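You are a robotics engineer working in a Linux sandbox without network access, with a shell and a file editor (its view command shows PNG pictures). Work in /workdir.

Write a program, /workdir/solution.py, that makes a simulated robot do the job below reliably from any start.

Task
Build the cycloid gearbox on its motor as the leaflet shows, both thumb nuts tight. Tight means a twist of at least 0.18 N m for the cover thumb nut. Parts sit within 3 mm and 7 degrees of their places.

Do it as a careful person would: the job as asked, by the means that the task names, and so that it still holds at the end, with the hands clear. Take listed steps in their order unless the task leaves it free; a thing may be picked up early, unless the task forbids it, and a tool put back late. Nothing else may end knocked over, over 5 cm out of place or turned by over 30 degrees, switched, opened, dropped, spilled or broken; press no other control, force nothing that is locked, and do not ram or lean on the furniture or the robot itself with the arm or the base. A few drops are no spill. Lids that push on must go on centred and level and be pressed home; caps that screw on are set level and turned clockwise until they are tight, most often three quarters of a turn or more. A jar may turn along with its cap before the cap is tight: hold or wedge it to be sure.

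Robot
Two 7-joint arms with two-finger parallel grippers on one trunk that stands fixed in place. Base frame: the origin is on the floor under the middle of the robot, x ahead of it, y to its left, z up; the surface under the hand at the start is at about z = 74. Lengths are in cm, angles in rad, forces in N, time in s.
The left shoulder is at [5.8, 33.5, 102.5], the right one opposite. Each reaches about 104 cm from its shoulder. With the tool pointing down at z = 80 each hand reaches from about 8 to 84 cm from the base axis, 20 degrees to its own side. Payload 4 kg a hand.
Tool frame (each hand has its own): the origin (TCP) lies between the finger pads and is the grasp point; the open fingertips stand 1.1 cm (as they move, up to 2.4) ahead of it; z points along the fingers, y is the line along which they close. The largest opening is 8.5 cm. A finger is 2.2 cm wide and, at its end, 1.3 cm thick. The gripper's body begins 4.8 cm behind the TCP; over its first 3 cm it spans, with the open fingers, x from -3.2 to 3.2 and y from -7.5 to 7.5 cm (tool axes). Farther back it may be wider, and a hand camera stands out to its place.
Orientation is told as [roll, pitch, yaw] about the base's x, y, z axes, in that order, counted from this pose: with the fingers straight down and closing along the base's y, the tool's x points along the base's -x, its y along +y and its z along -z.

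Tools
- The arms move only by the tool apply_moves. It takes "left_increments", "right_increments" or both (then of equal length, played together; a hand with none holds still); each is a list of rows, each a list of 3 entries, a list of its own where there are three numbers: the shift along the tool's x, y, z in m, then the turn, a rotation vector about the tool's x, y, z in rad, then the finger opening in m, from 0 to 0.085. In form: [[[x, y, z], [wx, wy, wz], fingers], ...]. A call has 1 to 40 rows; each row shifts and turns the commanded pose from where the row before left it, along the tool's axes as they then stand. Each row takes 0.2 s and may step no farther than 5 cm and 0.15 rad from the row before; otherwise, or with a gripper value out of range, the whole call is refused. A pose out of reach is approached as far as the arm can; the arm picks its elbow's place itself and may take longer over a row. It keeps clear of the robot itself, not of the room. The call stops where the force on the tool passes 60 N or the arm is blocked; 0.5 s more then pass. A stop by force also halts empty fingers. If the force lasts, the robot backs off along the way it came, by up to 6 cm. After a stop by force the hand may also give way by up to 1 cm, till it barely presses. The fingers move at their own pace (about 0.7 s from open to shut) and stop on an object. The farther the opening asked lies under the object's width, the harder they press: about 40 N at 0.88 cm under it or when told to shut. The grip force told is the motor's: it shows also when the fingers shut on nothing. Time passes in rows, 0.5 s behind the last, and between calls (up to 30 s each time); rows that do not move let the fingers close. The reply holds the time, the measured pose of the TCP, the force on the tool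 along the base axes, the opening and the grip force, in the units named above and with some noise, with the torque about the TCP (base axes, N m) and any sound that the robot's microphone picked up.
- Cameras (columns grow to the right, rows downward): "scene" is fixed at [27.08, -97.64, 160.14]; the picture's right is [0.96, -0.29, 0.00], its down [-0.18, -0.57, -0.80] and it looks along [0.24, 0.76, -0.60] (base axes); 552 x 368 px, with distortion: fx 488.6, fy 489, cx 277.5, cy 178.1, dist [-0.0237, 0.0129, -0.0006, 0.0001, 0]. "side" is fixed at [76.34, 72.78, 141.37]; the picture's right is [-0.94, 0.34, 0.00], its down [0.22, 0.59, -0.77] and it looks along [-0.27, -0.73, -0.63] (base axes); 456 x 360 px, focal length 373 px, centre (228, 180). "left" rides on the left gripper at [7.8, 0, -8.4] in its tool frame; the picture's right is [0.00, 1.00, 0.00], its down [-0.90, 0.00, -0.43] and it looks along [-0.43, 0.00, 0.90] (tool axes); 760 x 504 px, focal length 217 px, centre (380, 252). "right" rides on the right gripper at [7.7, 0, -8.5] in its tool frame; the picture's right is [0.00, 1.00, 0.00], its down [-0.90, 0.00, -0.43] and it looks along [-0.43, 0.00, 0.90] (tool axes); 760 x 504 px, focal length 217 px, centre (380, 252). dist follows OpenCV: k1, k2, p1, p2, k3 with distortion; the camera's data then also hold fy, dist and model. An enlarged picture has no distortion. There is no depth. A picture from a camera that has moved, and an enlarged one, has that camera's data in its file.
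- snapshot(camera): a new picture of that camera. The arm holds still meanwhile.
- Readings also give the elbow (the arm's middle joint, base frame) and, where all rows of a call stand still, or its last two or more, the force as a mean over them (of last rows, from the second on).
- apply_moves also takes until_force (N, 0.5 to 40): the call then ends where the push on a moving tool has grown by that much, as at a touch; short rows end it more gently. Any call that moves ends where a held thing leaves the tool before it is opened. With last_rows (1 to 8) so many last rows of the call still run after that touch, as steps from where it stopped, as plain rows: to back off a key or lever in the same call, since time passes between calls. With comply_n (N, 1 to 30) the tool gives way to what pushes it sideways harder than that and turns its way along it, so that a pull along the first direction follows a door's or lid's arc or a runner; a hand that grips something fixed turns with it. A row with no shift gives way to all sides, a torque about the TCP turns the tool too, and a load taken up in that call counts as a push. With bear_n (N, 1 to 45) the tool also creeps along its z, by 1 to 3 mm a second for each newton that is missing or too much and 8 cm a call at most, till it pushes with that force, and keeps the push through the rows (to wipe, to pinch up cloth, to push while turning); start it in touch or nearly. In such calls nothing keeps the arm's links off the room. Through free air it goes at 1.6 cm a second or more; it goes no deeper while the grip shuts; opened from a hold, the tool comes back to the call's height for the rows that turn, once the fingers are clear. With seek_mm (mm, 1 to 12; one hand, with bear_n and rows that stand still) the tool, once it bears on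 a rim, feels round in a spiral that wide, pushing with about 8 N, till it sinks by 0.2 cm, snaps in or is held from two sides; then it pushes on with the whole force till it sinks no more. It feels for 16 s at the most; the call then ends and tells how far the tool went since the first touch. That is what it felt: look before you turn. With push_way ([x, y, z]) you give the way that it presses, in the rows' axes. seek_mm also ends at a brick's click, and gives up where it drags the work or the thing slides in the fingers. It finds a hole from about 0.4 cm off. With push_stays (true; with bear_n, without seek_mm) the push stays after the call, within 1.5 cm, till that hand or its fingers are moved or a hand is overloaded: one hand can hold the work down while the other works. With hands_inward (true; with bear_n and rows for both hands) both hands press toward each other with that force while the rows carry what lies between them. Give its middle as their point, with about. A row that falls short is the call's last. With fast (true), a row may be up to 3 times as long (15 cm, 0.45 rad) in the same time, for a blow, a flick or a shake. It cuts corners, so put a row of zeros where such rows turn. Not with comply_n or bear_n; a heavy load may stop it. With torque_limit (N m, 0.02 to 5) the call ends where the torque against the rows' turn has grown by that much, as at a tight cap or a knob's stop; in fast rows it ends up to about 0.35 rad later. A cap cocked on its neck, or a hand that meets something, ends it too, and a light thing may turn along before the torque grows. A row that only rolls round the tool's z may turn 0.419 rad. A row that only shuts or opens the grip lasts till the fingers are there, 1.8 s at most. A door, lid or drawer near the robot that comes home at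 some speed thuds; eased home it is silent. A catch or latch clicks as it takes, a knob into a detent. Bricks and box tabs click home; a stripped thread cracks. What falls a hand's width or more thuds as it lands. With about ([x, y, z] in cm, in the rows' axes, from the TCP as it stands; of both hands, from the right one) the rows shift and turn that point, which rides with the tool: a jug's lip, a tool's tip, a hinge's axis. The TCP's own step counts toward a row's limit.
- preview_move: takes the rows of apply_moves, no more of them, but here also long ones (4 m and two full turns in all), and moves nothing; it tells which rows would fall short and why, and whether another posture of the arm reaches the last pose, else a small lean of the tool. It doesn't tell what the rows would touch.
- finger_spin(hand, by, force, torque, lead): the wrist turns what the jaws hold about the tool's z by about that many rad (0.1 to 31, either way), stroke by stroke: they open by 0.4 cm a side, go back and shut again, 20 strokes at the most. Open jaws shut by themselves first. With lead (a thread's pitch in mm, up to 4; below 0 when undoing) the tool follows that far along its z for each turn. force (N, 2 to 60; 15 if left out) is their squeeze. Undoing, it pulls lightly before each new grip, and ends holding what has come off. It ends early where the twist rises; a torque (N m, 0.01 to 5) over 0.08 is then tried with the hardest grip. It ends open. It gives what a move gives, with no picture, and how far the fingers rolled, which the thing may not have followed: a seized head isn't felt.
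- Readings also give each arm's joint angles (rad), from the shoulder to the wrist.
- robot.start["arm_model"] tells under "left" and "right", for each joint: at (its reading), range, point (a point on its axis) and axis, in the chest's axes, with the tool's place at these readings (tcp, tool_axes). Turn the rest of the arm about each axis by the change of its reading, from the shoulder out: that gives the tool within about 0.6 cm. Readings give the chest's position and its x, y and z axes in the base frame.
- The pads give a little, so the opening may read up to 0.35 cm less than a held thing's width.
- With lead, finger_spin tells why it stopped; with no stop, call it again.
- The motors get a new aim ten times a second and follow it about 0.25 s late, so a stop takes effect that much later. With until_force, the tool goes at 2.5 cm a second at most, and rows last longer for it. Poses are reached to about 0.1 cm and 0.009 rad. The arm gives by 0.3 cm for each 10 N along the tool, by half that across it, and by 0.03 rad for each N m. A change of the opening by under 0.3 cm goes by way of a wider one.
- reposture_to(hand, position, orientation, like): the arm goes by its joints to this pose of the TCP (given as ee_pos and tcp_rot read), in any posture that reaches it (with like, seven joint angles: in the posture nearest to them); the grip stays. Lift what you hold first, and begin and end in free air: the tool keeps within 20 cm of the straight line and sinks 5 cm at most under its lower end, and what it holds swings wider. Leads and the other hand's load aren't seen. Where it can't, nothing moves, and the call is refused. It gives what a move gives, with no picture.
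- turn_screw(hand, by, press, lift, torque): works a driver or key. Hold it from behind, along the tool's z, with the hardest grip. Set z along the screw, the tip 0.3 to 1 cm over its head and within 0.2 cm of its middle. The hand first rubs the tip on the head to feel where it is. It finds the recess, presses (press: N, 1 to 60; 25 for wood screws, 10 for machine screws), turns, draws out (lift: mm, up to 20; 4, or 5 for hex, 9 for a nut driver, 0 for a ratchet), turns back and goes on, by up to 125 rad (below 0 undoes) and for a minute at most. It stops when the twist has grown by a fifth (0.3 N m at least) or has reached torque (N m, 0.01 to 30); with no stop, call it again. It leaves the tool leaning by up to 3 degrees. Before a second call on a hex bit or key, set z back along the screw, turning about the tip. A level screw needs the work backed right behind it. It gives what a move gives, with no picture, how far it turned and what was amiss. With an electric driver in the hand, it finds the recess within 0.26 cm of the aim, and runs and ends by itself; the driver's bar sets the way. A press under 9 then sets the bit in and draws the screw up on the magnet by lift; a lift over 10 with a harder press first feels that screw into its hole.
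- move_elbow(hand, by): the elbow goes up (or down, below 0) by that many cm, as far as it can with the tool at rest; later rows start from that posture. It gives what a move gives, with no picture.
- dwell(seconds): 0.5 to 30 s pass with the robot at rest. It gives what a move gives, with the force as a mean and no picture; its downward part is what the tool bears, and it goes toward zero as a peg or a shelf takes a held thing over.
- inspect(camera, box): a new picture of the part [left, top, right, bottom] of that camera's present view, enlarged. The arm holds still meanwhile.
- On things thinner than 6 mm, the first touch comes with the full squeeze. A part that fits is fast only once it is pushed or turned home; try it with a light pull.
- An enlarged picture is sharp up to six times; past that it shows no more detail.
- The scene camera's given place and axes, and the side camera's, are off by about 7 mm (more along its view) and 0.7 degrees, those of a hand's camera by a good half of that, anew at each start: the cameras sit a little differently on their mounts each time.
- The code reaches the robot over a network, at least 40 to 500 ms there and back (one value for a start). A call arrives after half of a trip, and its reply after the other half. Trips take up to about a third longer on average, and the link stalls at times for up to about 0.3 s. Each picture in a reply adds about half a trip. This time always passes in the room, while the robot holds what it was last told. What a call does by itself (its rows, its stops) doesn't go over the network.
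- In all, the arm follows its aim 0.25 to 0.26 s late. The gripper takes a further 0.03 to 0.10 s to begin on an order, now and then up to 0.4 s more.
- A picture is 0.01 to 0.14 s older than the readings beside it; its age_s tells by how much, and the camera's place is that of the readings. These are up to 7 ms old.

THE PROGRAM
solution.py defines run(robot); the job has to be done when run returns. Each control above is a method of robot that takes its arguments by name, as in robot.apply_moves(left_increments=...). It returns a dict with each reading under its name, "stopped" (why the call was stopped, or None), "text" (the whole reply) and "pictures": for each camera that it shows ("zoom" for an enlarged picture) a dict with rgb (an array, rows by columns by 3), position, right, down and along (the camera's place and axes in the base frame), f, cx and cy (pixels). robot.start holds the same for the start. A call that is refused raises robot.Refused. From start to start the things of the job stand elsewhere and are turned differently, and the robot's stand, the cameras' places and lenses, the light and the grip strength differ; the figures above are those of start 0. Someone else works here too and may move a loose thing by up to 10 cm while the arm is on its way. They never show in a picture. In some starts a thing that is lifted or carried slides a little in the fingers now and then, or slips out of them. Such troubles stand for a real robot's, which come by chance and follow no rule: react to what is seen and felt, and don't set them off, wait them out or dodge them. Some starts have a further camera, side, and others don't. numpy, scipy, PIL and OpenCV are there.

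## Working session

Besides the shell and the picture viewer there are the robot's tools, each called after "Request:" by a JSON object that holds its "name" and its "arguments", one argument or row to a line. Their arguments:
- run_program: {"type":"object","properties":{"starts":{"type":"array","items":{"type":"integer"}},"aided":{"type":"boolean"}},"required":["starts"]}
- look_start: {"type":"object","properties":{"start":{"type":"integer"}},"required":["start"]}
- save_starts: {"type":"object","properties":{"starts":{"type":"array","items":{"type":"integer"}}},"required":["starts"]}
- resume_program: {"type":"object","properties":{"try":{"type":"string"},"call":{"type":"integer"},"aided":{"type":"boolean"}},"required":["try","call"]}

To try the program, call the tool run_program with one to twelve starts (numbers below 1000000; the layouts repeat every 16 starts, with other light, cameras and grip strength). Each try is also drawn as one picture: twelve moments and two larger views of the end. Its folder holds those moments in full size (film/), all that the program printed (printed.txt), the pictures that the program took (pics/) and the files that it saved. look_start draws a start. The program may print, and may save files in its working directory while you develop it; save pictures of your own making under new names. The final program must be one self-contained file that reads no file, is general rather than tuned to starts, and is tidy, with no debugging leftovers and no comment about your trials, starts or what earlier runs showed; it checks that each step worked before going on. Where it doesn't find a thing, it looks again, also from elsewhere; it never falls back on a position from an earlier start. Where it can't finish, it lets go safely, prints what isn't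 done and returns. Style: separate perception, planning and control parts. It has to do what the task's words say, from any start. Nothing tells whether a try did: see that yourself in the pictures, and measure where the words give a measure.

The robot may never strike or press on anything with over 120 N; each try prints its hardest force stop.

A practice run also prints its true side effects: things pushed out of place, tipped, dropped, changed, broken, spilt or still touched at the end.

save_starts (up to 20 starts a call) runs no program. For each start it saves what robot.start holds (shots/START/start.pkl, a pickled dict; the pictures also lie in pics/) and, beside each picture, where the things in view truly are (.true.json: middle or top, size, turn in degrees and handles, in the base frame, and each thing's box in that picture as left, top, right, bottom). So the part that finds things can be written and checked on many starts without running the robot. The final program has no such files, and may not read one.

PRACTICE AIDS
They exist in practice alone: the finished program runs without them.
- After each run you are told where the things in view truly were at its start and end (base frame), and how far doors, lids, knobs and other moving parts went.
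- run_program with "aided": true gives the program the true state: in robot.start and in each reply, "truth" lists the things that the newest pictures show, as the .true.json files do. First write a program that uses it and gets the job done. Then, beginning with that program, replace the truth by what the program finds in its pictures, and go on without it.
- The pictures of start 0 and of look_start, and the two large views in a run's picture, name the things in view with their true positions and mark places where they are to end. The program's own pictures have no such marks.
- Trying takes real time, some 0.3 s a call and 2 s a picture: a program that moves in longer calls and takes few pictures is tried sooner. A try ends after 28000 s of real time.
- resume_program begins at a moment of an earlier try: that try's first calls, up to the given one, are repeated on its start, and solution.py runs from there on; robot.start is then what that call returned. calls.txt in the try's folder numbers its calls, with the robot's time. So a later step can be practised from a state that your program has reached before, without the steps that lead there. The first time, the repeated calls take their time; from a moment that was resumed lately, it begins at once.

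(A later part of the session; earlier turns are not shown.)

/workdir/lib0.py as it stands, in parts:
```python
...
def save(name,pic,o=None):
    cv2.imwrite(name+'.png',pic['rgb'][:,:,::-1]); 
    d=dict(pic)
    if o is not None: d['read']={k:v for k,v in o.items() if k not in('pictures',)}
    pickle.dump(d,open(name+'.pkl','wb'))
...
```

```bash
cd /workdir && cat src/f_plan.py
```

```text
@functools.lru_cache(64)
def gripper_points(opening):
    """Points on the faces of the gripper that can meet something below it, in the tool's frame."""
    half, tip = opening / 2, finger_tip(opening)
    boxes = [(-1.1, 1.1, half, half + 0.7, tip, 0.6, 0.25), (-1.1, 1.1, half, half + 1.3, tip - 0.6, 3.1, 0.3),
             (-2.0, 2.0, half, half + 3.2, tip - 3.7, 2.0, 0.7), (-1.5, 1.5, 3.0, 7.6, -3.3, 5.7, 0.7),
             (-3.2, 3.2, 0.0, 4.0, -4.8, 5.0, 0.7), (-5.7, -3.0, 0.0, 2.5, -8.3, 3.7, 0.7),
             (4.0, 9.9, 0.0, 2.0, -8.0, 3.5, 0.7), (-4.7, 7.6, 0.0, 4.7, -14.0, 8.0, 2.0)]
    points = []
    for x0, x1, y0, y1, front, depth, spacing in boxes:
        xs, ys = (np.linspace(a, b, int(np.ceil((b - a) / spacing)) + 1) for a, b in ((x0, x1), (y0, y1)))
        points += [(x, y, front) for x in xs for y in ys if spacing > 0.5 or x in (x0, x1) or y in (y0, y1)]
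        points += [(x, y, front - depth * part) for x in (x0, x1) for y in (y0, y1) for part in (0.25, 0.5, 0.75, 1)]
    return np.vstack([points, np.array(points) * [1, -1, 1]])


class Room:
    """The things that a hand must keep clear of, as upright blocks with rounded corners."""

    def __init__(self, bench, without=None):
        self.bench, blocks = bench, []
        if bench.housing is not None:
            blocks.append((*bench.housing[:2, 3], yaw_of(bench.housing), 8.6, 6.1, 0, bench.table + BOARD_TOP))
        if bench.rack is not None:
            blocks.append((*bench.rack[:2, 3], yaw_of(bench.rack), 8.6, 4.6, 0, bench.table + RACK_TOP))
        for thing in bench.things(without):
            for x, radius, low, high in thing.kind.body:
                ends = carry(thing.frame, [[x, 0, low], [x, 0, high]])
                run = (ends[1] - ends[0])[:2] / 2
                top = ends[:, 2].max() + radius * np.sin(lean_of(thing.frame))
                blocks.append((*ends[:, :2].mean(0), np.arctan2(run[1], run[0]), norm(run), 0, radius, top))
        self.blocks = np.reshape(blocks, (-1, 7))

    def gaps(self, points):
        """How far each point is from the nearest block."""
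        low, high = points.reshape(-1, 3).min(0), points.reshape(-1, 3).max(0)
        gaps = np.full(points.shape[:-1], 8.0)
        for x, y, yaw, length, width, radius, top in self.blocks:
            if norm(np.maximum(np.maximum(low[:2] - [x, y], [x, y] - high[:2]), 0)) < length + width + radius + 8:
                local = np.abs((points[..., :2] - [x, y]) @ turn(yaw * UP)[:2, :2]) - [length, width]
                beside = norm(np.maximum(local, 0)) + np.minimum(local.max(-1), 0) - radius
                above = points[..., 2] - top
                gaps = np.minimum(gaps, np.where((beside > 0) & (above > 0), np.hypot(beside, above),
                                                 np.maximum(beside, above)))
        return gaps

    def clearance(self, tools, points):
        """The least gap that `points` of the tool's frame keep, for each of `tools`."""
        world = np.array([carry(tool, points) for tool in tools])
        clutter, height = self.bench.lookup(self.bench.clutter, world), world[..., 2] - self.bench.table
        over = np.where((clutter > 0.5) | (height < 0.12), (height - clutter) / CLUTTER_SLOPE, 8.0)
        return np.minimum(self.gaps(world), over).min(1)

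    def could_hold(self, kind, cores):
        """For each row of points: whether the core of a part could lie there, on the bench and in no other thing."""
        free = cores[..., 2] > self.bench.table + 0.15
        free &= self.bench.lookup(self.bench.margin, cores) > 1.2
        if KIT.count(kind) > 1:
            free &= self.gaps(cores) > 0
        return free.all(1)

    def rests_near(self, kind, frame):
        """The poses near `frame` in which a part rests flat on the bench, the board, the rack or the plate."""
        middle, axis = carry(frame, kind.height / 2 * UP), frame[:3, 2]
        leans = {0.0, *kind.rests[1:], np.pi * (kind.most_lean > 3)}
        holes = [RACK_FLOOR, PLATE_HEIGHT - ROLLER_DEPTH] if kind is ROLLER and lean_of(frame) < 0.01 else []
        floors = self.bench.table + np.array([0, BOARD_TOP, RACK_TOP, PLATE_HEIGHT, *holes])
        for lean, floor in itertools.product(leans, floors):
            flat = pose(rotation=turn((lean - lean_of(frame)) * unit(np.cross(UP, axis)))) @ frame
            height = floor + carry(kind.resting(lean), kind.height / 2 * UP)[2]
            borne = floor == floors[0] or self.gaps(np.array([[*middle[:2], floor]]))[0] < 0.3
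            if borne and abs(lean - lean_of(frame)) < 0.3 and abs(height - middle[2]) < 0.6:
                yield shifted(flat, (*middle[:2], height) - carry(flat, kind.height / 2 * UP))

    def bumped_at(self, tool):
        """Whether a hand has met something unforeseen in about this pose."""
        return any(distance(tool, bump) < 2.0 and norm(turn_vector(tool[:3, :3] @ bump[:3, :3].T)) < 0.6
                   for bump in self.bench.bumps)


def route(hand, room, goal, points):
    """Way points to `goal`: up, across and down, no higher than it takes to clear everything."""
    def lifted(tool, level):
        rise = level - carry(tool, points)[:, 2].min()
        return hand.reach.drawn_in(raised(tool, rise)) if rise > 0.01 else tool

    def keeps(start, end, gap):
        yaw = hand.reach.middle_yaw(start) + hand.reach.roll(start)
        return room.clearance([start] + hand.reach.between(start, end, yaw, 1.5)[0], points).min() > gap

    leaving, arriving = np.minimum(room.clearance([hand.aim, goal], points), 0.5) - 0.15
    for level in room.bench.table + np.r_[2.5, 4.5, 7.0, np.arange(9.1, 15.2), 17.0, 22.0]:
        up, over = lifted(hand.aim, level), lifted(goal, level)
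        if keeps(up, over, 1.2) and keeps(hand.aim, up, leaving) and keeps(over, goal, arriving):
            return [up, up] * (up is not hand.aim) + [over, over] * (over is not goal) + [goal]
    return None


@functools.lru_cache(None)
def top_holds(kind, tilt):
    """Poses of the tool in the part's frame, with the fingers swung by `tilt` about the line of their closing.

    A disc is taken between a lobe and the valley opposite; everything else is round where it is held."""
    holds = []
    for yaw in np.pi / 2 + (np.arange(14) * TAU / 14 if kind in DISCS else np.arange(36) * TAU / 36):
        tool = tool_pose((0, 0, 0), yaw, tilt_toward(heading(yaw), tilt))
        toward_low_corner = -0.5 * np.clip(tilt / 0.3, -1, 1)
        point = (kind.tip + (1.1 - abs(toward_low_corner)) * abs(np.sin(tilt))) * UP
        if kind in DISCS:
            lobe = np.cos(7 * (yaw + np.pi / 2)) * (1 if kind is ORANGE_DISC else -1)
            point = point + 0.15 * lobe * heading(yaw + np.pi / 2)
        holds.append(shifted(tool, point - carry(tool, (-toward_low_corner, 0, finger_tip(kind.width)))))
    return holds


def side_hold(kind, swing, leans):
    """The deepest grip with the fingers swung by `swing` from the part's axis toward its +x, such that
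    the fingertips stay off the bench while the part rests at each of `leans`; None if there is none."""
    _, _, low, high = min(kind.body, key=lambda cylinder: abs(2 * cylinder[1] - kind.width))
    rotation, tip = turn((0, swing, 0)) @ FINGERS_DOWN, finger_tip(kind.width)
    x, back, height = (grid.ravel() for grid in np.meshgrid(np.arange(-19, 20) * 0.05, np.arange(2, 17) * 0.05,
                                                            np.linspace(low + 0.15, high - 0.15, 15)))
    places = height[:, None] * UP - np.stack([x, 0 * x, tip - back], 1) @ rotation.T
    corners = places[:, None] + np.array([(-1.1, 0, tip), (1.1, 0, tip)]) @ rotation.T
    over_collar = [corners[..., 2] - low] if kind.radius > kind.width / 2 + 0.1 else []
    gaps = np.min([carry(kind.resting(lean), corners)[..., 2] for lean in leans] + over_collar, (0, 2))
    depth = np.minimum(np.minimum(1.1 - np.abs(x), back), 0.5)
    merit = np.where(gaps > 0.19, depth - 0.03 * np.abs(height - (low + high) / 2), -np.inf)
    return pose(places[merit.argmax()], rotation) if np.isfinite(merit.max()) else None


def open_for(kind):
    return kind.width + 1.2


def release_for(kind):
    return kind.width + 0.5


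def merits(hand, room, tools, opening, least, rise):
    """How good each of `tools` is to come down to from `rise` above; minus infinity where it can't be done."""
    result = np.full(len(tools), -np.inf)
    usable = [k for k, tool in enumerate(tools)
              if hand.reach.allows(tool) and hand.reach.allows(raised(tool, rise)) and not room.bumped_at(tool)]
    if usable:
        gaps = room.clearance([tools[k] for k in usable], gripper_points(opening))
        rolls = np.abs([hand.reach.roll(tools[k]) for k in usable])
        result[usable] = np.where(gaps > least, np.sqrt(np.clip(gaps, 0, 1.5)) - 0.02 * rolls ** 2, -np.inf)
    return result


TILTS = np.arange(7) * 0.1
Step = collections.namedtuple("Step", "kind seat lead_in drop", defaults=[0.0])
Plan = collections.namedtuple("Plan", "merit hand thing grasp spot frame", defaults=[None, None])
STEPS = [Step(YELLOW_CAM, upright((ECCENTRICITY, 0, 0)), 3.0),
         Step(ORANGE_DISC, upright((ECCENTRICITY, 0, 0.15), np.pi), 1.05),
         Step(GREEN_CAM, upright((-ECCENTRICITY, 0, 1.2)), 1.8),
         Step(BLUE_DISC, upright((-ECCENTRICITY, 0, 1.35), np.pi), 1.05),
         *[Step(ROLLER, upright(seat), 3.35) for seat in ring(ROLLER_RING, 8) - ROLLER_DEPTH * UP],
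         Step(FLANGE, upright((0, 0, 0.4), np.pi), 1.95),
         Step(BEARING, upright((0, 0, 3.5)), 2.7, 0.45),
         Step(COVER, upright((0, 0, POST_TOP)), 1.6),
         *[Step(NUT, upright((x, 0, POST_TOP + 0.7)), 0.9) for x in (POST_OFFSET, -POST_OFFSET)]]


def seats(step, housing):
    """All poses that the step's part may end in."""
    period = step.kind.period or TAU / 48
    return [housing @ step.seat @ upright((0, 0, 0), yaw) for yaw in np.arange(0, TAU - 1e-6, period)]


def twist_of(thing):
    """How far a part of the gearbox is turned from the nearest way in which it should sit."""
    seat = next(step.seat for step in STEPS if step.kind is thing.kind)
    return abs(wrap(yaw_of(thing.frame) - yaw_of(seat), thing.kind.period)) if thing.kind.period else 0.0


def best_seat(hand, room, step, hold):
    """The merit and the pose of the seat that suits `hold`, the tool's pose in the part's frame."""
    options = seats(step, room.bench.housing)
    values = merits(hand, room, [seat @ hold for seat in options], release_for(step.kind), 0.0, step.lead_in + 3)
    return values.max(), options[values.argmax()]


def grasps(thing, tilt):
    return [thing.frame @ hold for sign in ((1, -1) if tilt else (1,)) for hold in top_holds(thing.kind, sign * tilt)]


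def seating_tilt(hand, room, step):
    """The least tilt of the fingers with which the hand can put the step's part in."""
    seated = Thing(step.kind, room.bench.housing @ step.seat)
    for tilt in TILTS[:1 if step.kind is NUT else 4]:
        if np.isfinite(merits(hand, room, grasps(seated, tilt), release_for(step.kind), 0.0, step.lead_in + 3).max()):
            return tilt
    return np.inf


def direct_plans(hand, room, thing, step, tilt):
    """Ways to take `thing` and to put it in with the same grip."""
    tools, plans, seatings = grasps(thing, tilt), [], {}
    for number, merit in enumerate(merits(hand, room, tools, open_for(thing.kind), 0.15, 4.0)):
        if np.isfinite(merit):
            alike = number if thing.kind.period else number // len(top_holds(thing.kind, 0.0))
            if alike not in seatings:
                seatings[alike] = best_seat(hand, room, step, inverse(thing.frame) @ tools[number])[0]
            plans.append(Plan(merit + seatings[alike] - 1.5 * tilt, hand, thing, tools[number]))
    return [plan for plan in plans if np.isfinite(plan.merit)]


def free_spots(room, kind, fitters, origin):
    """Places on the bare wood where one of `fitters` can take a part from straight above; best first."""
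    bench = room.bench
    spots = np.dstack([Bench.GRID, np.full(bench.margin.shape, bench.table)])[::3, ::3].reshape(-1, 3)
    space = np.minimum(bench.margin[::3, ::3].ravel() - 1.0, 12)
    span = np.min([norm((spots - hand.reach.shoulder)[:, :2]) for hand in fitters], 0)
    keep = (space > kind.radius + 2) & (span < ARM_SPAN - 4)
    if not keep.any():
        return []
    spots, space = spots[keep], space[keep]
    gaps = np.min([room.gaps(spots + offset) for offset in ring(kind.radius, 12)], 0)
    merit = np.minimum(np.minimum(gaps, space - kind.radius), 4.0) - 0.05 * norm(spots - origin)
    return [spots[k] for k in np.argsort(-merit) if gaps[k] > 1.5]


def best_spot(hand, room, kind, hold, spots, lean=0.0):
    """The first of `spots` where the hand can set down a part that it has by `hold`, as a pose.

    A part that is laid on its side must also lie so that the hand can stand it up from there."""
    rest = kind.resting(lean)
    tools = [rest @ hold] + [tool_pose((1.0, 0, 2.5), 0.0, (0, 0.9, 0))] * (lean > 1)
    for spot in spots[:300:3]:
        if norm((spot - hand.reach.shoulder)[:2]) < ARM_SPAN + WRIST_TO_TCP * norm(tools[0][:2, 2]):
            frames = [upright(spot, yaw) for yaw in np.arange(24) * TAU / 24]
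            values = sum(merits(hand, room, [frame @ tool for frame in frames], open_for(kind), 0.8, 4.0)
                         for tool in tools)
            if np.isfinite(values.max()):
                return frames[values.argmax()] @ rest
    return None


def relay_plans(hand, room, thing, spots):
    """Ways to bring `thing` to one of `spots`, with the fingers tilted no more than it takes."""
    plans = []
    for tilt in TILTS:
        tools = grasps(thing, tilt)
        values = merits(hand, room, tools, open_for(thing.kind), 0.1, 4.0)
        if np.isfinite(values.max()):
            tool = tools[values.argmax()]
            spot = best_spot(hand, room, thing.kind, inverse(thing.frame) @ tool, spots)
            if spot is not None:
                plans.append(Plan(values.max() - 1.5 * tilt, hand, thing, tool, spot))
        if len(plans) > 1:
            break
    return plans


def side_frames(thing):
    """The frames that a toppled part may be given, each with its y level and its axis leaning toward +x."""
    kind, axis = thing.kind, thing.frame[:3, 2]
    ends = [(thing.frame[:3, 3], axis)] + [(carry(thing.frame, kind.height * UP), -axis)] * (kind is ROLLER)
    for foot, axis in ends:
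        lean = np.arccos(np.clip(axis[2], -1, 1))
        for yaw in np.arange(12) * TAU / 12 if lean > 3.0 else [np.arctan2(axis[1], axis[0])]:
            yield lean, pose(foot, turn(yaw * UP) @ turn((0, lean, 0)))


def righting_plans(hand, room, thing, spots, rest):
    """Ways to take a toppled part from the side and to set it down at the lean `rest`."""
    kind, options = thing.kind, []
    for (lean, frame), tilt in itertools.product(side_frames(thing), np.arange(-10, 11) * 0.1):
        effort = tilt ** 2 + (tilt - lean + rest) ** 2
        hold = side_hold(kind, tilt - lean, (lean, rest)) if abs(tilt - lean + rest) < 1.05 else None
        if hold is not None:
            slides = (0.0, -1.2, 1.2) if kind is ROLLER and rest > 1 else (0.0,)
            holds = [raised(hold, slide) @ upright((0, 0, 0), flip) for slide in slides for flip in (0, np.pi)]
            values = merits(hand, room, [frame @ hold for hold in holds], open_for(kind), 0.1, 4.0)
            options += [(value - effort, frame, hold) for value, hold in zip(values, holds) if np.isfinite(value)]
    for merit, frame, hold in sorted(options, key=lambda option: -option[0])[:8]:
        spot = best_spot(hand, room, kind, hold, spots, rest)
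        if spot is not None:
            return [Plan(merit, hand, thing, frame @ hold, spot, frame)]
    return []


def make_plan(hands, bench, thing, step, near=None):
    """The best way to get `thing` in, or else nearer; without a step, to move it to a free spot.

    A way that the hand `near` is ready for is preferred."""
    def worth(plan):
        if plan.hand is not near:
            return plan.merit - 0.5 * (near is not None)
        return plan.merit - 0.5 * min(norm(turn_vector(plan.grasp[:3, :3] @ near.aim[:3, :3].T)), 0.5)

    room = Room(bench, thing)
    needs = {hand: seating_tilt(hand, room, step) if step else 0.0 for hand in hands}
    most = TILTS[3] if thing.kind is ROLLER else min(*needs.values(), TILTS[3])
    fitters = [hand for hand in hands if needs[hand] <= most]
    plans = []
    for tilt in TILTS[TILTS <= most] if step and bench.floor_of(thing) else ():
        plans = plans or [plan for hand in fitters if needs[hand] <= tilt
                          for plan in direct_plans(hand, room, thing, step, tilt)]
    if fitters and not plans:
        spots = free_spots(room, thing.kind, fitters, thing.frame[:3, 3])
        if lean_of(thing.frame) < 0.9:
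            plans = [plan for hand in hands for plan in relay_plans(hand, room, thing, spots)]
        for rest in thing.kind.rests if lean_of(thing.frame) > 0.4 else ():
            plans = plans or [plan for hand in hands for plan in righting_plans(hand, room, thing, spots, rest)]
    return max(plans, key=worth, default=None)


class HoleFinder:
    """Works out where a hole lies from the places and heights at which a part has stopped on its rim.

    Places are offsets from the seat; `vague` is the level direction in which the first aim is least sure."""

    GRID = np.dstack(np.meshgrid(*2 * [np.arange(-0.45, 0.451, 0.01)]))

    def __init__(self, middle, vague):
        self.places = self.GRID + middle[:2]
        along, across = np.moveaxis(self.GRID @ turn(np.arctan2(vague[1], vague[0]) * UP)[:2, :2], -1, 0)
        self.prior = (1 + (along / 0.1) ** 2 + (across / 0.07) ** 2) ** -2.0
        self.stops = []

    def note(self, stop, force):
        """A lead-in pushes the part toward the hole."""
        self.stops.append(stop)
        push = np.clip(norm(force[:2]) - 1.3, 0, 1.2)
        self.prior *= np.exp(0.7 * push * np.tanh((self.places - stop[:2]) @ unit(force[:2]) / 0.04))

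    def next_aim(self):
        belief = self.prior.copy()
        lowest = min((stop[2] for stop in self.stops), default=0)
        stepped = any(stop[2] > lowest + 0.09 for stop in self.stops)
        for stop in self.stops:
            away = norm(self.places - stop[:2])
            on_top = stop[2] > lowest + 0.09
            belief *= 1 - 0.8 * np.exp(-(away / (0.1 if on_top else 0.045)) ** 4)
            if stepped and not on_top:
                belief *= 0.15 + np.exp(-(away / 0.17) ** 4)
        belief = cv2.GaussianBlur(belief, (0, 0), 3.0)
        return np.append(self.places[np.unravel_index(belief.argmax(), belief.shape)], 0.0)


def ordered_steps(hands, bench):
    """The leaflet's steps, with the rollers that are hardest to reach from the rack's side first."""
    shoulder = min((hand.reach.shoulder for hand in hands), key=lambda point: norm(point - bench.rack[:3, 3]))
    rollers = iter(sorted((step for step in STEPS if step.kind is ROLLER),
                          key=lambda step: -norm((bench.housing @ step.seat)[:3, 3] - shoulder)))
    return [next(rollers) if step.kind is ROLLER else step for step in STEPS]
```

```bash
cd /workdir && cat src/g_control.py
```

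```text
# ======================================================================================
# Control: one hand's moves, grip and camera
# ======================================================================================

LEFT_THE_TOOL = "left the tool"
HOVER = 4.0
NUT_TORQUE = 0.3


class Unfinished(Exception):
    """The job cannot go on."""


class Trouble(Exception):
    """A step did not work; the job decides whether to try it again."""


class Lost(Trouble):
    """A thing is not where it should be."""

    def __init__(self, thing, how):
        super().__init__(f"the {thing.kind.name} {how}")
        self.thing = thing


class Hand:
    def __init__(self, robot, side):
        self.robot, self.side = robot, side
        self.reach = Reach(side, robot.start)
        self.take_in(robot.start)
        self.aim = self.tool
        self.grip = min(self.opening, 8.5)
        lens = robot.start["pictures"][side]
        self.lens = {key: lens[key] for key in ("f", "cx", "cy")}
        self.size = np.array(lens["rgb"].shape[1::-1])
        self.camera_on_tool = inverse(self.tool) @ stated_camera(lens)
        self.mount = np.zeros(6)
        self.housing = self.wood_tone = None
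        self.held = self.hold = None

    def take_in(self, reply):
        self.reply = reply  # DBG
        rotation = Rotation.from_euler("xyz", reply[self.side + "_tcp_rot"]).as_matrix()
        self.tool = pose(reply[self.side + "_ee_pos"], rotation @ FINGERS_DOWN)
        self.force = np.array(reply[self.side + "_contact_force"], float)
        self.opening = reply[self.side + "_opening"]
        self.last_joint = reply[self.side + "_joint angles"][6]
        return reply

    def ask(self, control, **arguments):
        try:
            return getattr(self.robot, control)(**arguments)
        except self.robot.Refused as refusal:
            self.aim = self.tool
            raise Trouble(f"{control} was refused: {refusal}") from None

    def call(self, control, **arguments):
        """Uses a control that moves the hand by itself."""
        reply = self.take_in(self.ask(control, hand=self.side, **arguments))
        self.aim = self.tool
        return reply

    def grips(self, kind):
        return abs(self.opening - kind.width) < 0.55

    def play(self, poses, grip=None, **options):
        """Sends the hand through `poses`, a row each; gives why it stopped, or None."""
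        self.grip = self.grip if grip is None else float(np.clip(grip, 0, 8.5))
        for first in range(0, len(poses), 40):
            rows, start = [], self.tool
            for target in poses[first:first + 40]:
                step = inverse(self.aim) @ target
                rows.append([(step[:3, 3] / 100).tolist(), turn_vector(step[:3, :3]).tolist(), self.grip / 100])
                self.aim = target
            reply = self.take_in(self.ask("apply_moves", **{self.side + "_increments": rows}, **options))
            if reply["stopped"] and 'as much as was asked' not in reply["stopped"]: log('STOP', reply["stopped"], self.opening, self.tool[:3, 3])  # DBG
            if 'sound' in reply['text'] or 'heard' in reply['text']: log('SOUND', reply['text'][-200:])  # DBG
            if reply["stopped"] and "until_force" in options and distance(self.aim, self.tool) < 0.3:
                self.aim = raised(self.aim, self.tool[2, 3] - self.aim[2, 3])
            elif reply["stopped"]:
                self.aim = self.tool
            if self.held and (not self.grips(self.held.kind) or LEFT_THE_TOOL in (reply["stopped"] or "")):
                lost, self.held = self.held, None
                lost.frame = shifted(self.part, (start - self.tool)[:3, 3] / 2)
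                raise Lost(lost, "has slipped out of the fingers")
            if reply["stopped"]:
                return reply["stopped"]
        return None

    def path(self, targets, pace, turn_pace=0.14):
        """Rows to each of `targets` in turn."""
        by_joint = self.reach.middle_yaw(self.aim) - self.reach.sign * self.last_joint
        poses, yaw = [], by_joint + wrap(tool_angles(self.aim)[0] - by_joint)
        for start, end in zip([self.aim, *targets], targets):
            leg, yaw = self.reach.between(start, end, yaw, pace, turn_pace)
            poses += leg
        return poses

    def error(self, target):
        return norm(target[:3, 3] - self.tool[:3, 3]), norm(turn_vector(target[:3, :3] @ self.tool[:3, :3].T))

    def move(self, *targets, grip=None, pace=4.5):
        """Moves through free air, and lets the arm come to rest."""
        for limits in ((0.35, 0.015), (0.8, 0.05)):
            stop = self.play(self.path(targets, pace) + 3 * [targets[-1]], grip)
            if stop and LEFT_THE_TOOL not in stop:
                raise Trouble(f"the {self.side} hand was stopped: {stop}")
            shift, angle = self.error(targets[-1])
            log('    moved', (self.tool - self.aim)[:3, 3], round(angle, 3))  # DBG
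            self.aim = self.tool
            if shift < limits[0] and angle < limits[1]:
                return
            targets = targets if stop else targets[-1:]
        raise Trouble(f"the {self.side} hand fell {shift:.1f} cm and {angle:.2f} rad short")

    def settle(self, target):
        """The joints creep for a while after a move, so it corrects them till the hand stays at `target`."""
        for _ in range(3):
            self.move(target, pace=0.7)
            if distance(self.tool, target) < 0.06:
                return

    def trim(self, target, within=0.07, tries=4):
        """Corrects the last fraction of a millimetre."""
        for _ in range(tries):
            miss = target[:3, 3] - self.tool[:3, 3]
            if norm(miss[:2]) < within and abs(miss[2]) < 0.1:
                break
            self.play([shifted(self.aim, 0.7 * miss)])

    def lower(self, target, force, pace=0.5):
        """Moves gently until it is there or touches something; tells whether it touched."""
        return self.play(self.path([target], pace), until_force=force) is not None

    @property
    def part(self):
        """The pose of what it holds."""
        return self.tool @ inverse(self.hold)

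    def tap(self, target, start, end, force=3):
        """Rises to `start` over `target`, and comes down gently to `end` or till it touches."""
        above = raised(target, start)
        depths = np.cumsum(np.r_[5 * [0.12], 30 * [0.3]])
        rows = [raised(self.aim, above[2, 3] - self.aim[2, 3]), above, above]
        rows += [raised(above, -depth) for depth in depths[depths < start - end]] + [raised(target, end)]
        self.play(rows, until_force=force)
        self.aim = shifted(self.aim, (self.tool - self.aim)[:3, 3] * [0.45, 0.45, 0])

    def points(self, opening):
        """The gripper and what it holds, in the tool's frame."""
        load = [carry(inverse(self.hold), self.held.kind.skin[0])] if self.held else []
        return np.vstack([gripper_points(round(opening, 1)), gripper_points(round(self.opening, 1))] + load)

    def set_grip(self, opening):
        self.play([self.aim], opening)

    def view_from(self, tool):
        """The camera's whole view, without a picture, with the hand at `tool`."""
        camera = tool @ self.camera_on_tool
        picture = dict(self.lens, rgb=np.empty((*self.size[::-1], 0)), position=camera[:3, 3],
                       right=camera[:3, 0], down=camera[:3, 1], along=camera[:3, 2])
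        return View(picture, self.mount, tool)

    def picture(self, middle, zoom):
        half = self.size / (2 * zoom)
        middle = np.clip(middle, half, self.size - half)
        box = [float(edge) for edge in (*(middle - half), *(middle + half))]
        picture = self.ask("inspect", camera=self.side, box=box)["pictures"]["zoom"]
        return View(picture, self.mount, stated_camera(picture) @ inverse(self.camera_on_tool))

    def look(self, points):
        """An enlarged picture that just holds `points`."""
        pixels = self.view_from(self.tool).project(np.reshape(points, (-1, 3)))
        low, high = pixels.min(0), pixels.max(0)
        zoom = np.clip(np.min(self.size / np.maximum(high - low, 1)), 1, 6)
        return self.picture((low + high) / 2, zoom)

    def let_go(self, opening):
        self.held = None
        self.set_grip(opening)

    def lift(self):
        self.move(self.reach.drawn_in(raised(self.aim, HOVER)), pace=1.5)

    def check_hold(self):
        """Measures how the part sits in the fingers."""
        kind, frame = self.held.kind, self.part
        view = self.look(carry(frame, kind.surround(0.6)))
        score, found = fit_in_hand(view, kind, frame, self.opening)
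        d = lambda f: np.r_[self.tool[:3, :3].T @ (f[:3, 3] - frame[:3, 3]), self.tool[:3, :3].T @ turn_vector(f[:3, :3] @ frame[:3, :3].T)]  # DBG
        log('hold', view.n, f'{score:.2f}', d(found), self.opening, 'abs', carry(inverse(self.tool), found[:3, 3]))  # DBG
        dbg_held(self, found)  # DBG
        slide = (found - frame)[:3, 3] @ self.tool[:3, 0]
        if score < 0.45 or abs(slide) > 0.3 or lean_of(inverse(frame) @ found) > 0.045:
            raise Trouble(f"the {kind.name} has slid in the fingers")
        self.hold = inverse(found) @ self.tool


# ======================================================================================
# Control: putting a part in by feel
# ======================================================================================

def feed(hand, seat, level, middle):
    """Taps the part down, a little elsewhere each time, till it has gone in.

    The cover has to meet two studs at once, so it is also tried a little turned."""
    kind, finder = hand.held.kind, HoleFinder(middle, hand.tool[:3, 0])
    force, twist = 8 if kind in CAMS else 3, 0.0
    for count in range(20):
        if kind is COVER and level > 1 and count % 4 == 0:
            finder, twist = HoleFinder(middle, hand.tool[:3, 0]), (0, -0.007, 0.007, -0.014, 0.014)[count // 4]
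        aim = shifted(seat, finder.next_aim()) @ upright((0, 0, 0), twist) @ hand.hold
        hand.tap(aim, level + 0.3, 0 if kind is BEARING else -0.3, force)
        stop = hand.part[:3, 3] - seat[:3, 3]
        log('  tap', (aim @ inverse(hand.hold))[:2, 3] - seat[:2, 3], stop, hand.force, turn_vector(hand.part[:3, :3] @ seat[:3, :3].T))  # DBG
        if stop[2] < 0.15:
            return
        if stop[2] < level - 0.4:
            finder, level = HoleFinder(stop, hand.tool[:3, 0]), stop[2]
            force = force if kind is ROLLER else 8
        finder.note(stop, hand.force)
        level = max(stop[2] for stop in finder.stops)
    raise Trouble(f"the {kind.name} does not go in")


def feed_roller(hand, seat, level):
    """Lowers a roller well clear of the discs, since a push on them turns the cams, and then finds its hole."""
    outward = unit((seat - hand.housing)[:3, 3] * [1, 1, 0])
    beside = shifted(seat, 0.25 * outward) @ hand.hold
    hand.move(raised(beside, level + 0.5), pace=0.7)
    if not hand.lower(raised(beside, ROLLER_DEPTH + 0.45), 3, 0.35):
        level = ROLLER_DEPTH
        hand.settle(raised(shifted(beside, -0.1 * outward), level + 0.4))
    feed(hand, seat, level, 0.04 * outward)


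def start_nut(hand, seat, level):
    """Sets a nut on its stud, till a light pull no longer lifts it."""
    finder = HoleFinder(np.zeros(3), hand.tool[:3, 0])
    for _ in range(20):
        hand.tap(shifted(seat, finder.next_aim()) @ hand.hold, level + 0.35, 0.0)
        finder.note(hand.part[:3, 3] - seat[:3, 3], hand.force)
        level = max(stop[2] for stop in finder.stops)
        log('  tap', finder.stops[-1], hand.force)  # DBG
        if hand.lower(raised(hand.aim, 0.45), 4, 0.15):
            hand.held = None
            return
    raise Trouble("the thumb nut does not take the thread")


def tighten(hand, seat):
    """Runs a nut down its stud; it is tight once the twist has been reached twice with the nut at the cover."""
    grasp, height, tight = seat @ hand.hold, 0.55, 0
    for _ in range(12):
        reply = hand.call("finger_spin", by=0.6 * TAU if tight else 2.5 * TAU, force=15, torque=NUT_TORQUE, lead=1.0)
        hand.grip = hand.opening
        log('  spin', hand.part[:3, 3] - seat[:3, 3], reply['stopped'], reply['text'].split('fingers rolled')[1][:24].split())  # DBG
        height = max(0.0, height - 0.1 * reply["fingers rolled"] / TAU)
        tight += height < 0.25 and "torque asked for" in (reply["stopped"] or "")
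        if tight == 2:
            return
        hand.move(shifted(hand.aim, seat[:3, 3] + (height + (grasp - seat)[2, 3]) * UP - hand.aim[:3, 3]))
    raise Unfinished("a thumb nut does not come tight")
```

```bash
cd /workdir && python3 -c "
from PIL import Image
import glob
fs=sorted(glob.glob('runs/035_start45/pics/*_zoom.png'))[-16:]
print([f[-12:] for f in fs])
W,H=380,252
im=Image.new('RGB',(W*4,H*4))
for i,f in enumerate(fs):
    im.paste(Image.open(f).resize((W,H)),((i%4)*W,(i//4)*H))
im.save('m45.png')
"; cat src/b_shapes.py
```

```text
['407_zoom.png', '409_zoom.png', '419_zoom.png', '421_zoom.png', '423_zoom.png', '425_zoom.png', '427_zoom.png', '432_zoom.png', '434_zoom.png', '436_zoom.png', '438_zoom.png', '458_zoom.png', '463_zoom.png', '465_zoom.png', '467_zoom.png', '469_zoom.png']
# ======================================================================================
# The kit: sizes and shapes. A part's frame lies under its middle, z up.
# ======================================================================================

TABLE_HEIGHT = 74.0
ECCENTRICITY = 0.2
LOBE_PITCH = TAU / 7
ROLLER_RING = 3.3
PIN_RING = 1.84
POST_OFFSET = 6.4
PLATE_HEIGHT = 6.2
POST_TOP = 3.75
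STUD_TOP = 5.35
SHAFT_TOP = 3.0
ROLLER_LENGTH = 4.6
ROLLER_DEPTH = 1.0
BOARD_TOP = 0.8
RACK_TOP = 1.8
RACK_FLOOR = 0.6
RACK_SLOTS = np.array([[x, y, RACK_FLOOR] for x in (-6.3, -2.1, 2.1, 6.3) for y in (-2.5, 2.5)])


def finger_tip(opening):
    """How far the fingertips stand ahead of the TCP."""
    return np.sqrt(5.7 ** 2 - (opening / 2 - 0.55) ** 2) - 3.3


class Shape:
    """The edges by which a thing is recognised, and the cylinders of it that hide edges."""

    def __init__(self, middle):
        self.middle = np.array([0, 0, middle], float)
        self.loops, self.shafts, self.solids = [], [], []

    def loop(self, points, outward, slopes=(0, 90), polar=0, skyline=False):
        """A level edge between two faces that slope toward `outward` by `slopes` degrees.

        `polar` is 1 where the outward side is the brighter one, -1 where it is the darker.
        A `skyline` edge counts only where it stands against the background."""
        faces = [np.sin(a) * outward + np.cos(a) * UP for a in np.radians(slopes)]
        self.loops.append((points, outward, faces, polar, skyline))
        return self

    def rim(self, radius, height, slopes=(0, 90), polar=0, at=(0, 0), count=None, skyline=False):
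        outward = ring(1.0, count or int(np.clip(40 * radius, 16, 64)))
        return self.loop(radius * outward + [at[0], at[1], height], outward, slopes, polar, skyline)

    def hole(self, radius, height, polar=1, at=(0, 0), count=None):
        return self.rim(radius, height, (0, -90), polar, at, count)

    def contour(self, points, height, slopes=(0, 90), polar=0):
        """A closed edge through `points`, which run anticlockwise."""
        along = unit(np.roll(points, -1, 0) - np.roll(points, 1, 0))
        return self.loop(points + height * UP, np.cross(along, UP), slopes, polar)

    def solid(self, radius, low, high, at=(0, 0)):
        self.solids.append((np.array(at[:2], float), radius, low, high))
        return self

    def shaft(self, radius, low, high, at=(0, 0), count=10):
        """A cylinder that is recognised by its two sides."""
        self.shafts.append((np.array([at[0], at[1], 0.0]), radius, np.linspace(low, high, count)))
        return self

    def hides(self, points, eye):
        hidden = np.zeros(len(points), bool)
        rays = eye - points
        for at, radius, low, high in self.solids:
            rise = np.where(np.abs(rays[:, 2]) < 1e-6, 1e-6, rays[:, 2])
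            ends = np.sort(np.clip((np.array([low + 0.02, high - 0.02]) - points[:, 2:]) / rise[:, None], 0, 1))
            start, run = points[:, :2] - at, rays[:, :2]
            nearest = np.clip(-np.sum(start * run, 1) / np.maximum(np.sum(run * run, 1), 1e-9), *ends.T)
            hidden |= (ends[:, 1] > ends[:, 0]) & (norm(start + nearest[:, None] * run) < radius - 0.02)
        return hidden

    def edges_from(self, eye):
        """The points, tangents, outward sides and polarities of the edges that face `eye`."""
        found = []
        for points, outward, faces, polar, skyline in self.loops:
            facing = np.sum(np.array(faces) * unit(eye - points), -1)
            seen = (facing.max(0) > 0.08) & ((facing.min(0) < 0.05) | (not skyline))
            found.append((points[seen], np.cross(UP, outward[seen]), outward[seen], np.full(seen.sum(), polar)))
        for at, radius, heights in self.shafts:
            offset = (eye - at)[:2]
            half = np.arccos(min(1.0, radius / max(norm(offset), 1e-6)))
            outward = np.repeat(heading(np.arctan2(offset[1], offset[0]) + np.array([-half, half])), len(heights), 0)
            points = at + radius * outward + np.tile(heights, 2)[:, None] * UP
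            found.append((points, np.tile(UP, (len(points), 1)), outward, np.zeros(len(points), int)))
        columns = [np.concatenate(column) for column in zip(*found)]
        seen = ~self.hides(columns[0], eye)
        return [column[seen] for column in columns]


def cam_shape(bore):
    """The flat of the bore, and the black mark beside it, lie toward +x."""
    shape = Shape(1.2).solid(1.1, 0, 1.1)
    shape.rim(0.985, 1.2, (0, 45)).rim(1.1, 1.06, (45, 90)).rim(1.33, 0.1, (0, 90))
    arc = heading(np.linspace(0.9, TAU - 0.9, 20))
    shape.loop(0.47 * arc + [bore, 0, 1.2], arc, (0, -90), 0)
    mark = np.array([1.06 * bore + 0.54, 0, 1.21])
    for outward, half, across, count in ((0, 0.09, 0.2, 12), (np.pi, 0.09, 0.2, 12),
                                         (np.pi / 2, 0.24, 0.04, 4), (-np.pi / 2, 0.24, 0.04, 4)):
        line = np.linspace(-across, across, count)[:, None] * heading(outward + np.pi / 2)
        shape.loop(mark + half * heading(outward) + line, np.tile(heading(outward), (count, 1)), (0, 0), 1)
    return shape


def disc_shape(lobe_at_hole):
    """One of the seven holes lies toward +x."""
    angles = np.arange(126) * TAU / 126
    sign = 1 if lobe_at_hole else -1
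    path = ROLLER_RING * heading(angles) + sign * ECCENTRICITY * heading(8 * angles)
    along = unit(np.roll(path, -1, 0) - np.roll(path, 1, 0))
    shape = Shape(1.0).contour(path - 0.545 * np.cross(along, UP), 1.0).hole(1.13, 1.0, 0)
    for at in ring(PIN_RING, 7):
        shape.hole(0.45, 1.0, 0, at)
    return shape


def rhombus(end, side):
    """The outline of the housing's plate and of the cover: long along x."""
    slope = np.arccos((side - end) / POST_OFFSET)
    tip = np.array([POST_OFFSET, 0, 0])
    quarter = np.vstack([tip + end * heading(np.linspace(0, slope, 5)[:-1] + slope / 8),
                         np.linspace(tip + end * heading(slope), side * heading(slope), 14)[1:-1],
                         side * heading(np.linspace(slope, np.pi / 2, 8)[:-1])])
    half = np.vstack([quarter, quarter[::-1] * [-1, 1, 1]])
    return np.vstack([half, -half])


def housing_shape(outline=False):
    """Its frame lies on the plate at the motor's shaft; x points along the posts, as the shaft's flat does."""
    shape = Shape(0.0).solid(0.45, 0, SHAFT_TOP)
    if outline:
        shape.contour(rhombus(1.2, 4.3), 0.0)
    for at in ring(ROLLER_RING, 8):
        shape.hole(0.53, 0.0, 1, at, 24)
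    for side in (-1, 1):
        shape.solid(0.85, 0, POST_TOP, (side * POST_OFFSET, 0)).solid(0.35, 0, STUD_TOP, (side * POST_OFFSET, 0))
    return shape


def shaft_back():
    """The arc of the shaft's end that lies opposite its flat."""
    outward = heading(np.pi + np.linspace(-0.5, 0.5, 12))
    return Shape(SHAFT_TOP).loop(0.38 * outward + 2.9 * UP, outward)


def cover_shape():
    shape = Shape(0.7).solid(2.2, 0, 1.8).contour(rhombus(1.2, 4.3), 0.7).rim(2.2, 1.8).hole(1.28, 1.8, 0)
    for side in (-1, 1):
        shape.hole(0.34, 0.7, 0, (side * POST_OFFSET, 0), 24)
    return shape


def flange_shape():
    shape = Shape(2.45).solid(2.39, 2.0, 2.45).solid(0.83, 2.45, 5.65).shaft(0.84, 3.0, 5.5)
    shape.rim(2.39, 2.45).rim(2.39, 2.02, (90, 180)).rim(1.08, 2.65, (0, 90))
    return shape.rim(0.83, 5.66, (45, 90), count=64, skyline=True).rim(0.7, 5.8, (0, 45), count=64, skyline=True)


def flange_pins():
    """One of the seven pins lies toward +x; from above, only the tips of the nearest ones show."""
    shape = Shape(1.0).solid(2.45, 1.95, 2.5)
    for at in ring(PIN_RING, 7):
        shape.shaft(0.2, 0.15, 1.9, at, 36).rim(0.19, 0.08, (90, 150), at=at, count=24).solid(0.19, 0.1, 2.0, at)
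    return shape


def bearing_shape():
    return Shape(1.0).rim(1.75, 1.0).rim(1.48, 1.0, (0, 0), 1).rim(1.13, 1.0, (0, 0), -1).hole(0.87, 1.0, 0)


def nut_shape():
    return Shape(1.5).rim(1.36, 1.5).rim(0.47, 1.52, (0, 0), -1, count=32).hole(0.32, 1.48, 1, count=24)


def roller_top():
    return Shape(ROLLER_LENGTH).solid(0.5, 0.3, 4.3).rim(0.375, ROLLER_LENGTH, (0, 45), count=32)


def roller_foot():
    return Shape(0.0).solid(0.45, 0.12, 4.5).rim(0.45, 0.12, (90, 135), count=64)


def tumbled_shape(cylinders):
    """The edges of a stack of cylinders (radius, low, high) that may lie any way up."""
    shape = Shape(max(high for _, _, high in cylinders) / 2)
    for radius, low, high in cylinders:
        shape.solid(radius, low, high).rim(radius, high).rim(radius, low, (90, 180))
        if high - low > 0.6:
            shape.shaft(radius, low + 0.15, high - 0.15, count=int(6 * (high - low)))
    return shape


class Kind:
    """A sort of part. `body` lists its cylinders as (x, radius, low, high); it looks the same after a
    turn by `period`. The fingers take it by its `width`, with their tips `tip` over its foot."""

    def __init__(self, name, colour, shape, body, period, width, tip):
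        self.name, self.colour, self.shape, self.body = name, colour, shape, body
        self.period, self.width, self.tip = period, width, tip
        self.height = max(high for _, _, _, high in body)
        self.radius = max(abs(x) + radius for x, radius, _, _ in body)
        self.tumbled, self.most_lean, self.rests = shape, 0.8, ()

    def topples(self, cylinders, most_lean, rests):
        """Marks a part that can fall over; it is stood up again by way of the leans in `rests`."""
        self.tumbled, self.most_lean, self.rests = tumbled_shape(cylinders), most_lean, rests

    def skin(self):
        """Points on the faces of its body, and the normals there."""
        points, normals, outward = [], [], ring(1.0, 16)
        for x, radius, low, high in self.body:
            points += [0.7 * radius * outward + (x, 0, z) for z in (low, high)]
            points += [radius * outward + (x, 0, z) for z in np.linspace(low, high, 5)]
            normals += [np.tile(-UP, (16, 1)), np.tile(UP, (16, 1))] + 5 * [outward]
        return np.vstack(points), np.vstack(normals)

    def surround(self, border):
        """Points that enclose it, in its frame."""
        return np.vstack([ring(self.radius + border, 12) + z * UP for z in (0, self.height)])

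    def resting(self, lean):
        """Its pose when it leans toward +x and touches the level 0, with its middle over the origin."""
        rotation = turn((0, lean, 0))
        return pose((-np.sin(lean) * self.height / 2, 0, -(self.skin[0] @ rotation[2]).min()), rotation)

    def yaws(self, step):
        """Turns that cover all ways in which it can stand."""
        return np.linspace(0, self.period, max(1, int(round(self.period / step))), endpoint=False)


def rhombus_body(low, high):
    return [(x, 4.3 - 3.1 * abs(x) / POST_OFFSET, low, high) for x in np.linspace(-POST_OFFSET, POST_OFFSET, 7)]


CAM_BODY = [(0, 1.1, 0, 1.2), (0, 1.3, 0, 0.15)]
YELLOW_CAM = Kind("yellow cam", "yellow", cam_shape(-ECCENTRICITY), CAM_BODY, TAU, 2.2, 0.35)
GREEN_CAM = Kind("green cam", "green", cam_shape(ECCENTRICITY), CAM_BODY, TAU, 2.2, 0.35)
ORANGE_DISC = Kind("orange disc", "orange", disc_shape(True), [(0, 2.95, 0, 1)], LOBE_PITCH, 5.6, 0.25)
BLUE_DISC = Kind("blue disc", "blue", disc_shape(False), [(0, 2.95, 0, 1)], LOBE_PITCH, 5.6, 0.25)
ROLLER = Kind("roller", "grey", roller_top(), [(0, 0.5, 0, ROLLER_LENGTH)], 0, 1.0, 3.75)
FLANGE = Kind("flange", "red", flange_shape(), [(0, 2.4, 0, 2.45), (0, 0.85, 2.45, 5.8)], LOBE_PITCH, 1.66, 3.6)
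BEARING = Kind("bearing", "grey", bearing_shape(), [(0, 1.75, 0, 1)], 0, 3.5, 0.3)
COVER = Kind("cover", "grey", cover_shape(), rhombus_body(0, 0.7) + [(0, 2.2, 0.7, 1.8)], np.pi, 4.35, 1.0)
NUT = Kind("thumb nut", "grey", nut_shape(), [(0, 1.4, 0, 1.5)], 0, 2.75, 0.3)
HOUSING = Kind("housing", "grey", housing_shape(True), rhombus_body(-PLATE_HEIGHT, 0) + [(0, 0.4, 0, SHAFT_TOP)]
               + [(x, radius, 0, top) for x in (-POST_OFFSET, POST_OFFSET)
                  for radius, top in ((0.8, POST_TOP), (0.5, STUD_TOP))], np.pi, 0, 0)
FLANGE_PINS, ROLLER_FOOT, SHAFT_BACK, NUT_HUB = flange_pins(), roller_foot(), shaft_back(), Shape(1.5).rim(0.8, 1.5)
CAMS, DISCS = (YELLOW_CAM, GREEN_CAM), (ORANGE_DISC, BLUE_DISC)
for cam in CAMS:
    cam.topples([(1.1, 0.12, 1.17), (1.33, 0, 0.12)], 2.0, (0.3, 1.78))
ROLLER.topples([(0.5, 0.04, ROLLER_LENGTH - 0.04)], np.pi / 2, (0, np.pi / 2))
FLANGE.topples([(2.39, 2.0, 2.45), (0.84, 2.65, 5.75)], 2.2, (0, 1.41))
NUT.topples([(1.37, 0.3, 1.5), (0.8, 0, 0.3)], np.pi, (0, np.pi / 2))
KIT = [YELLOW_CAM, ORANGE_DISC, GREEN_CAM, BLUE_DISC] + 8 * [ROLLER] + [FLANGE, BEARING, COVER, NUT, NUT]
```

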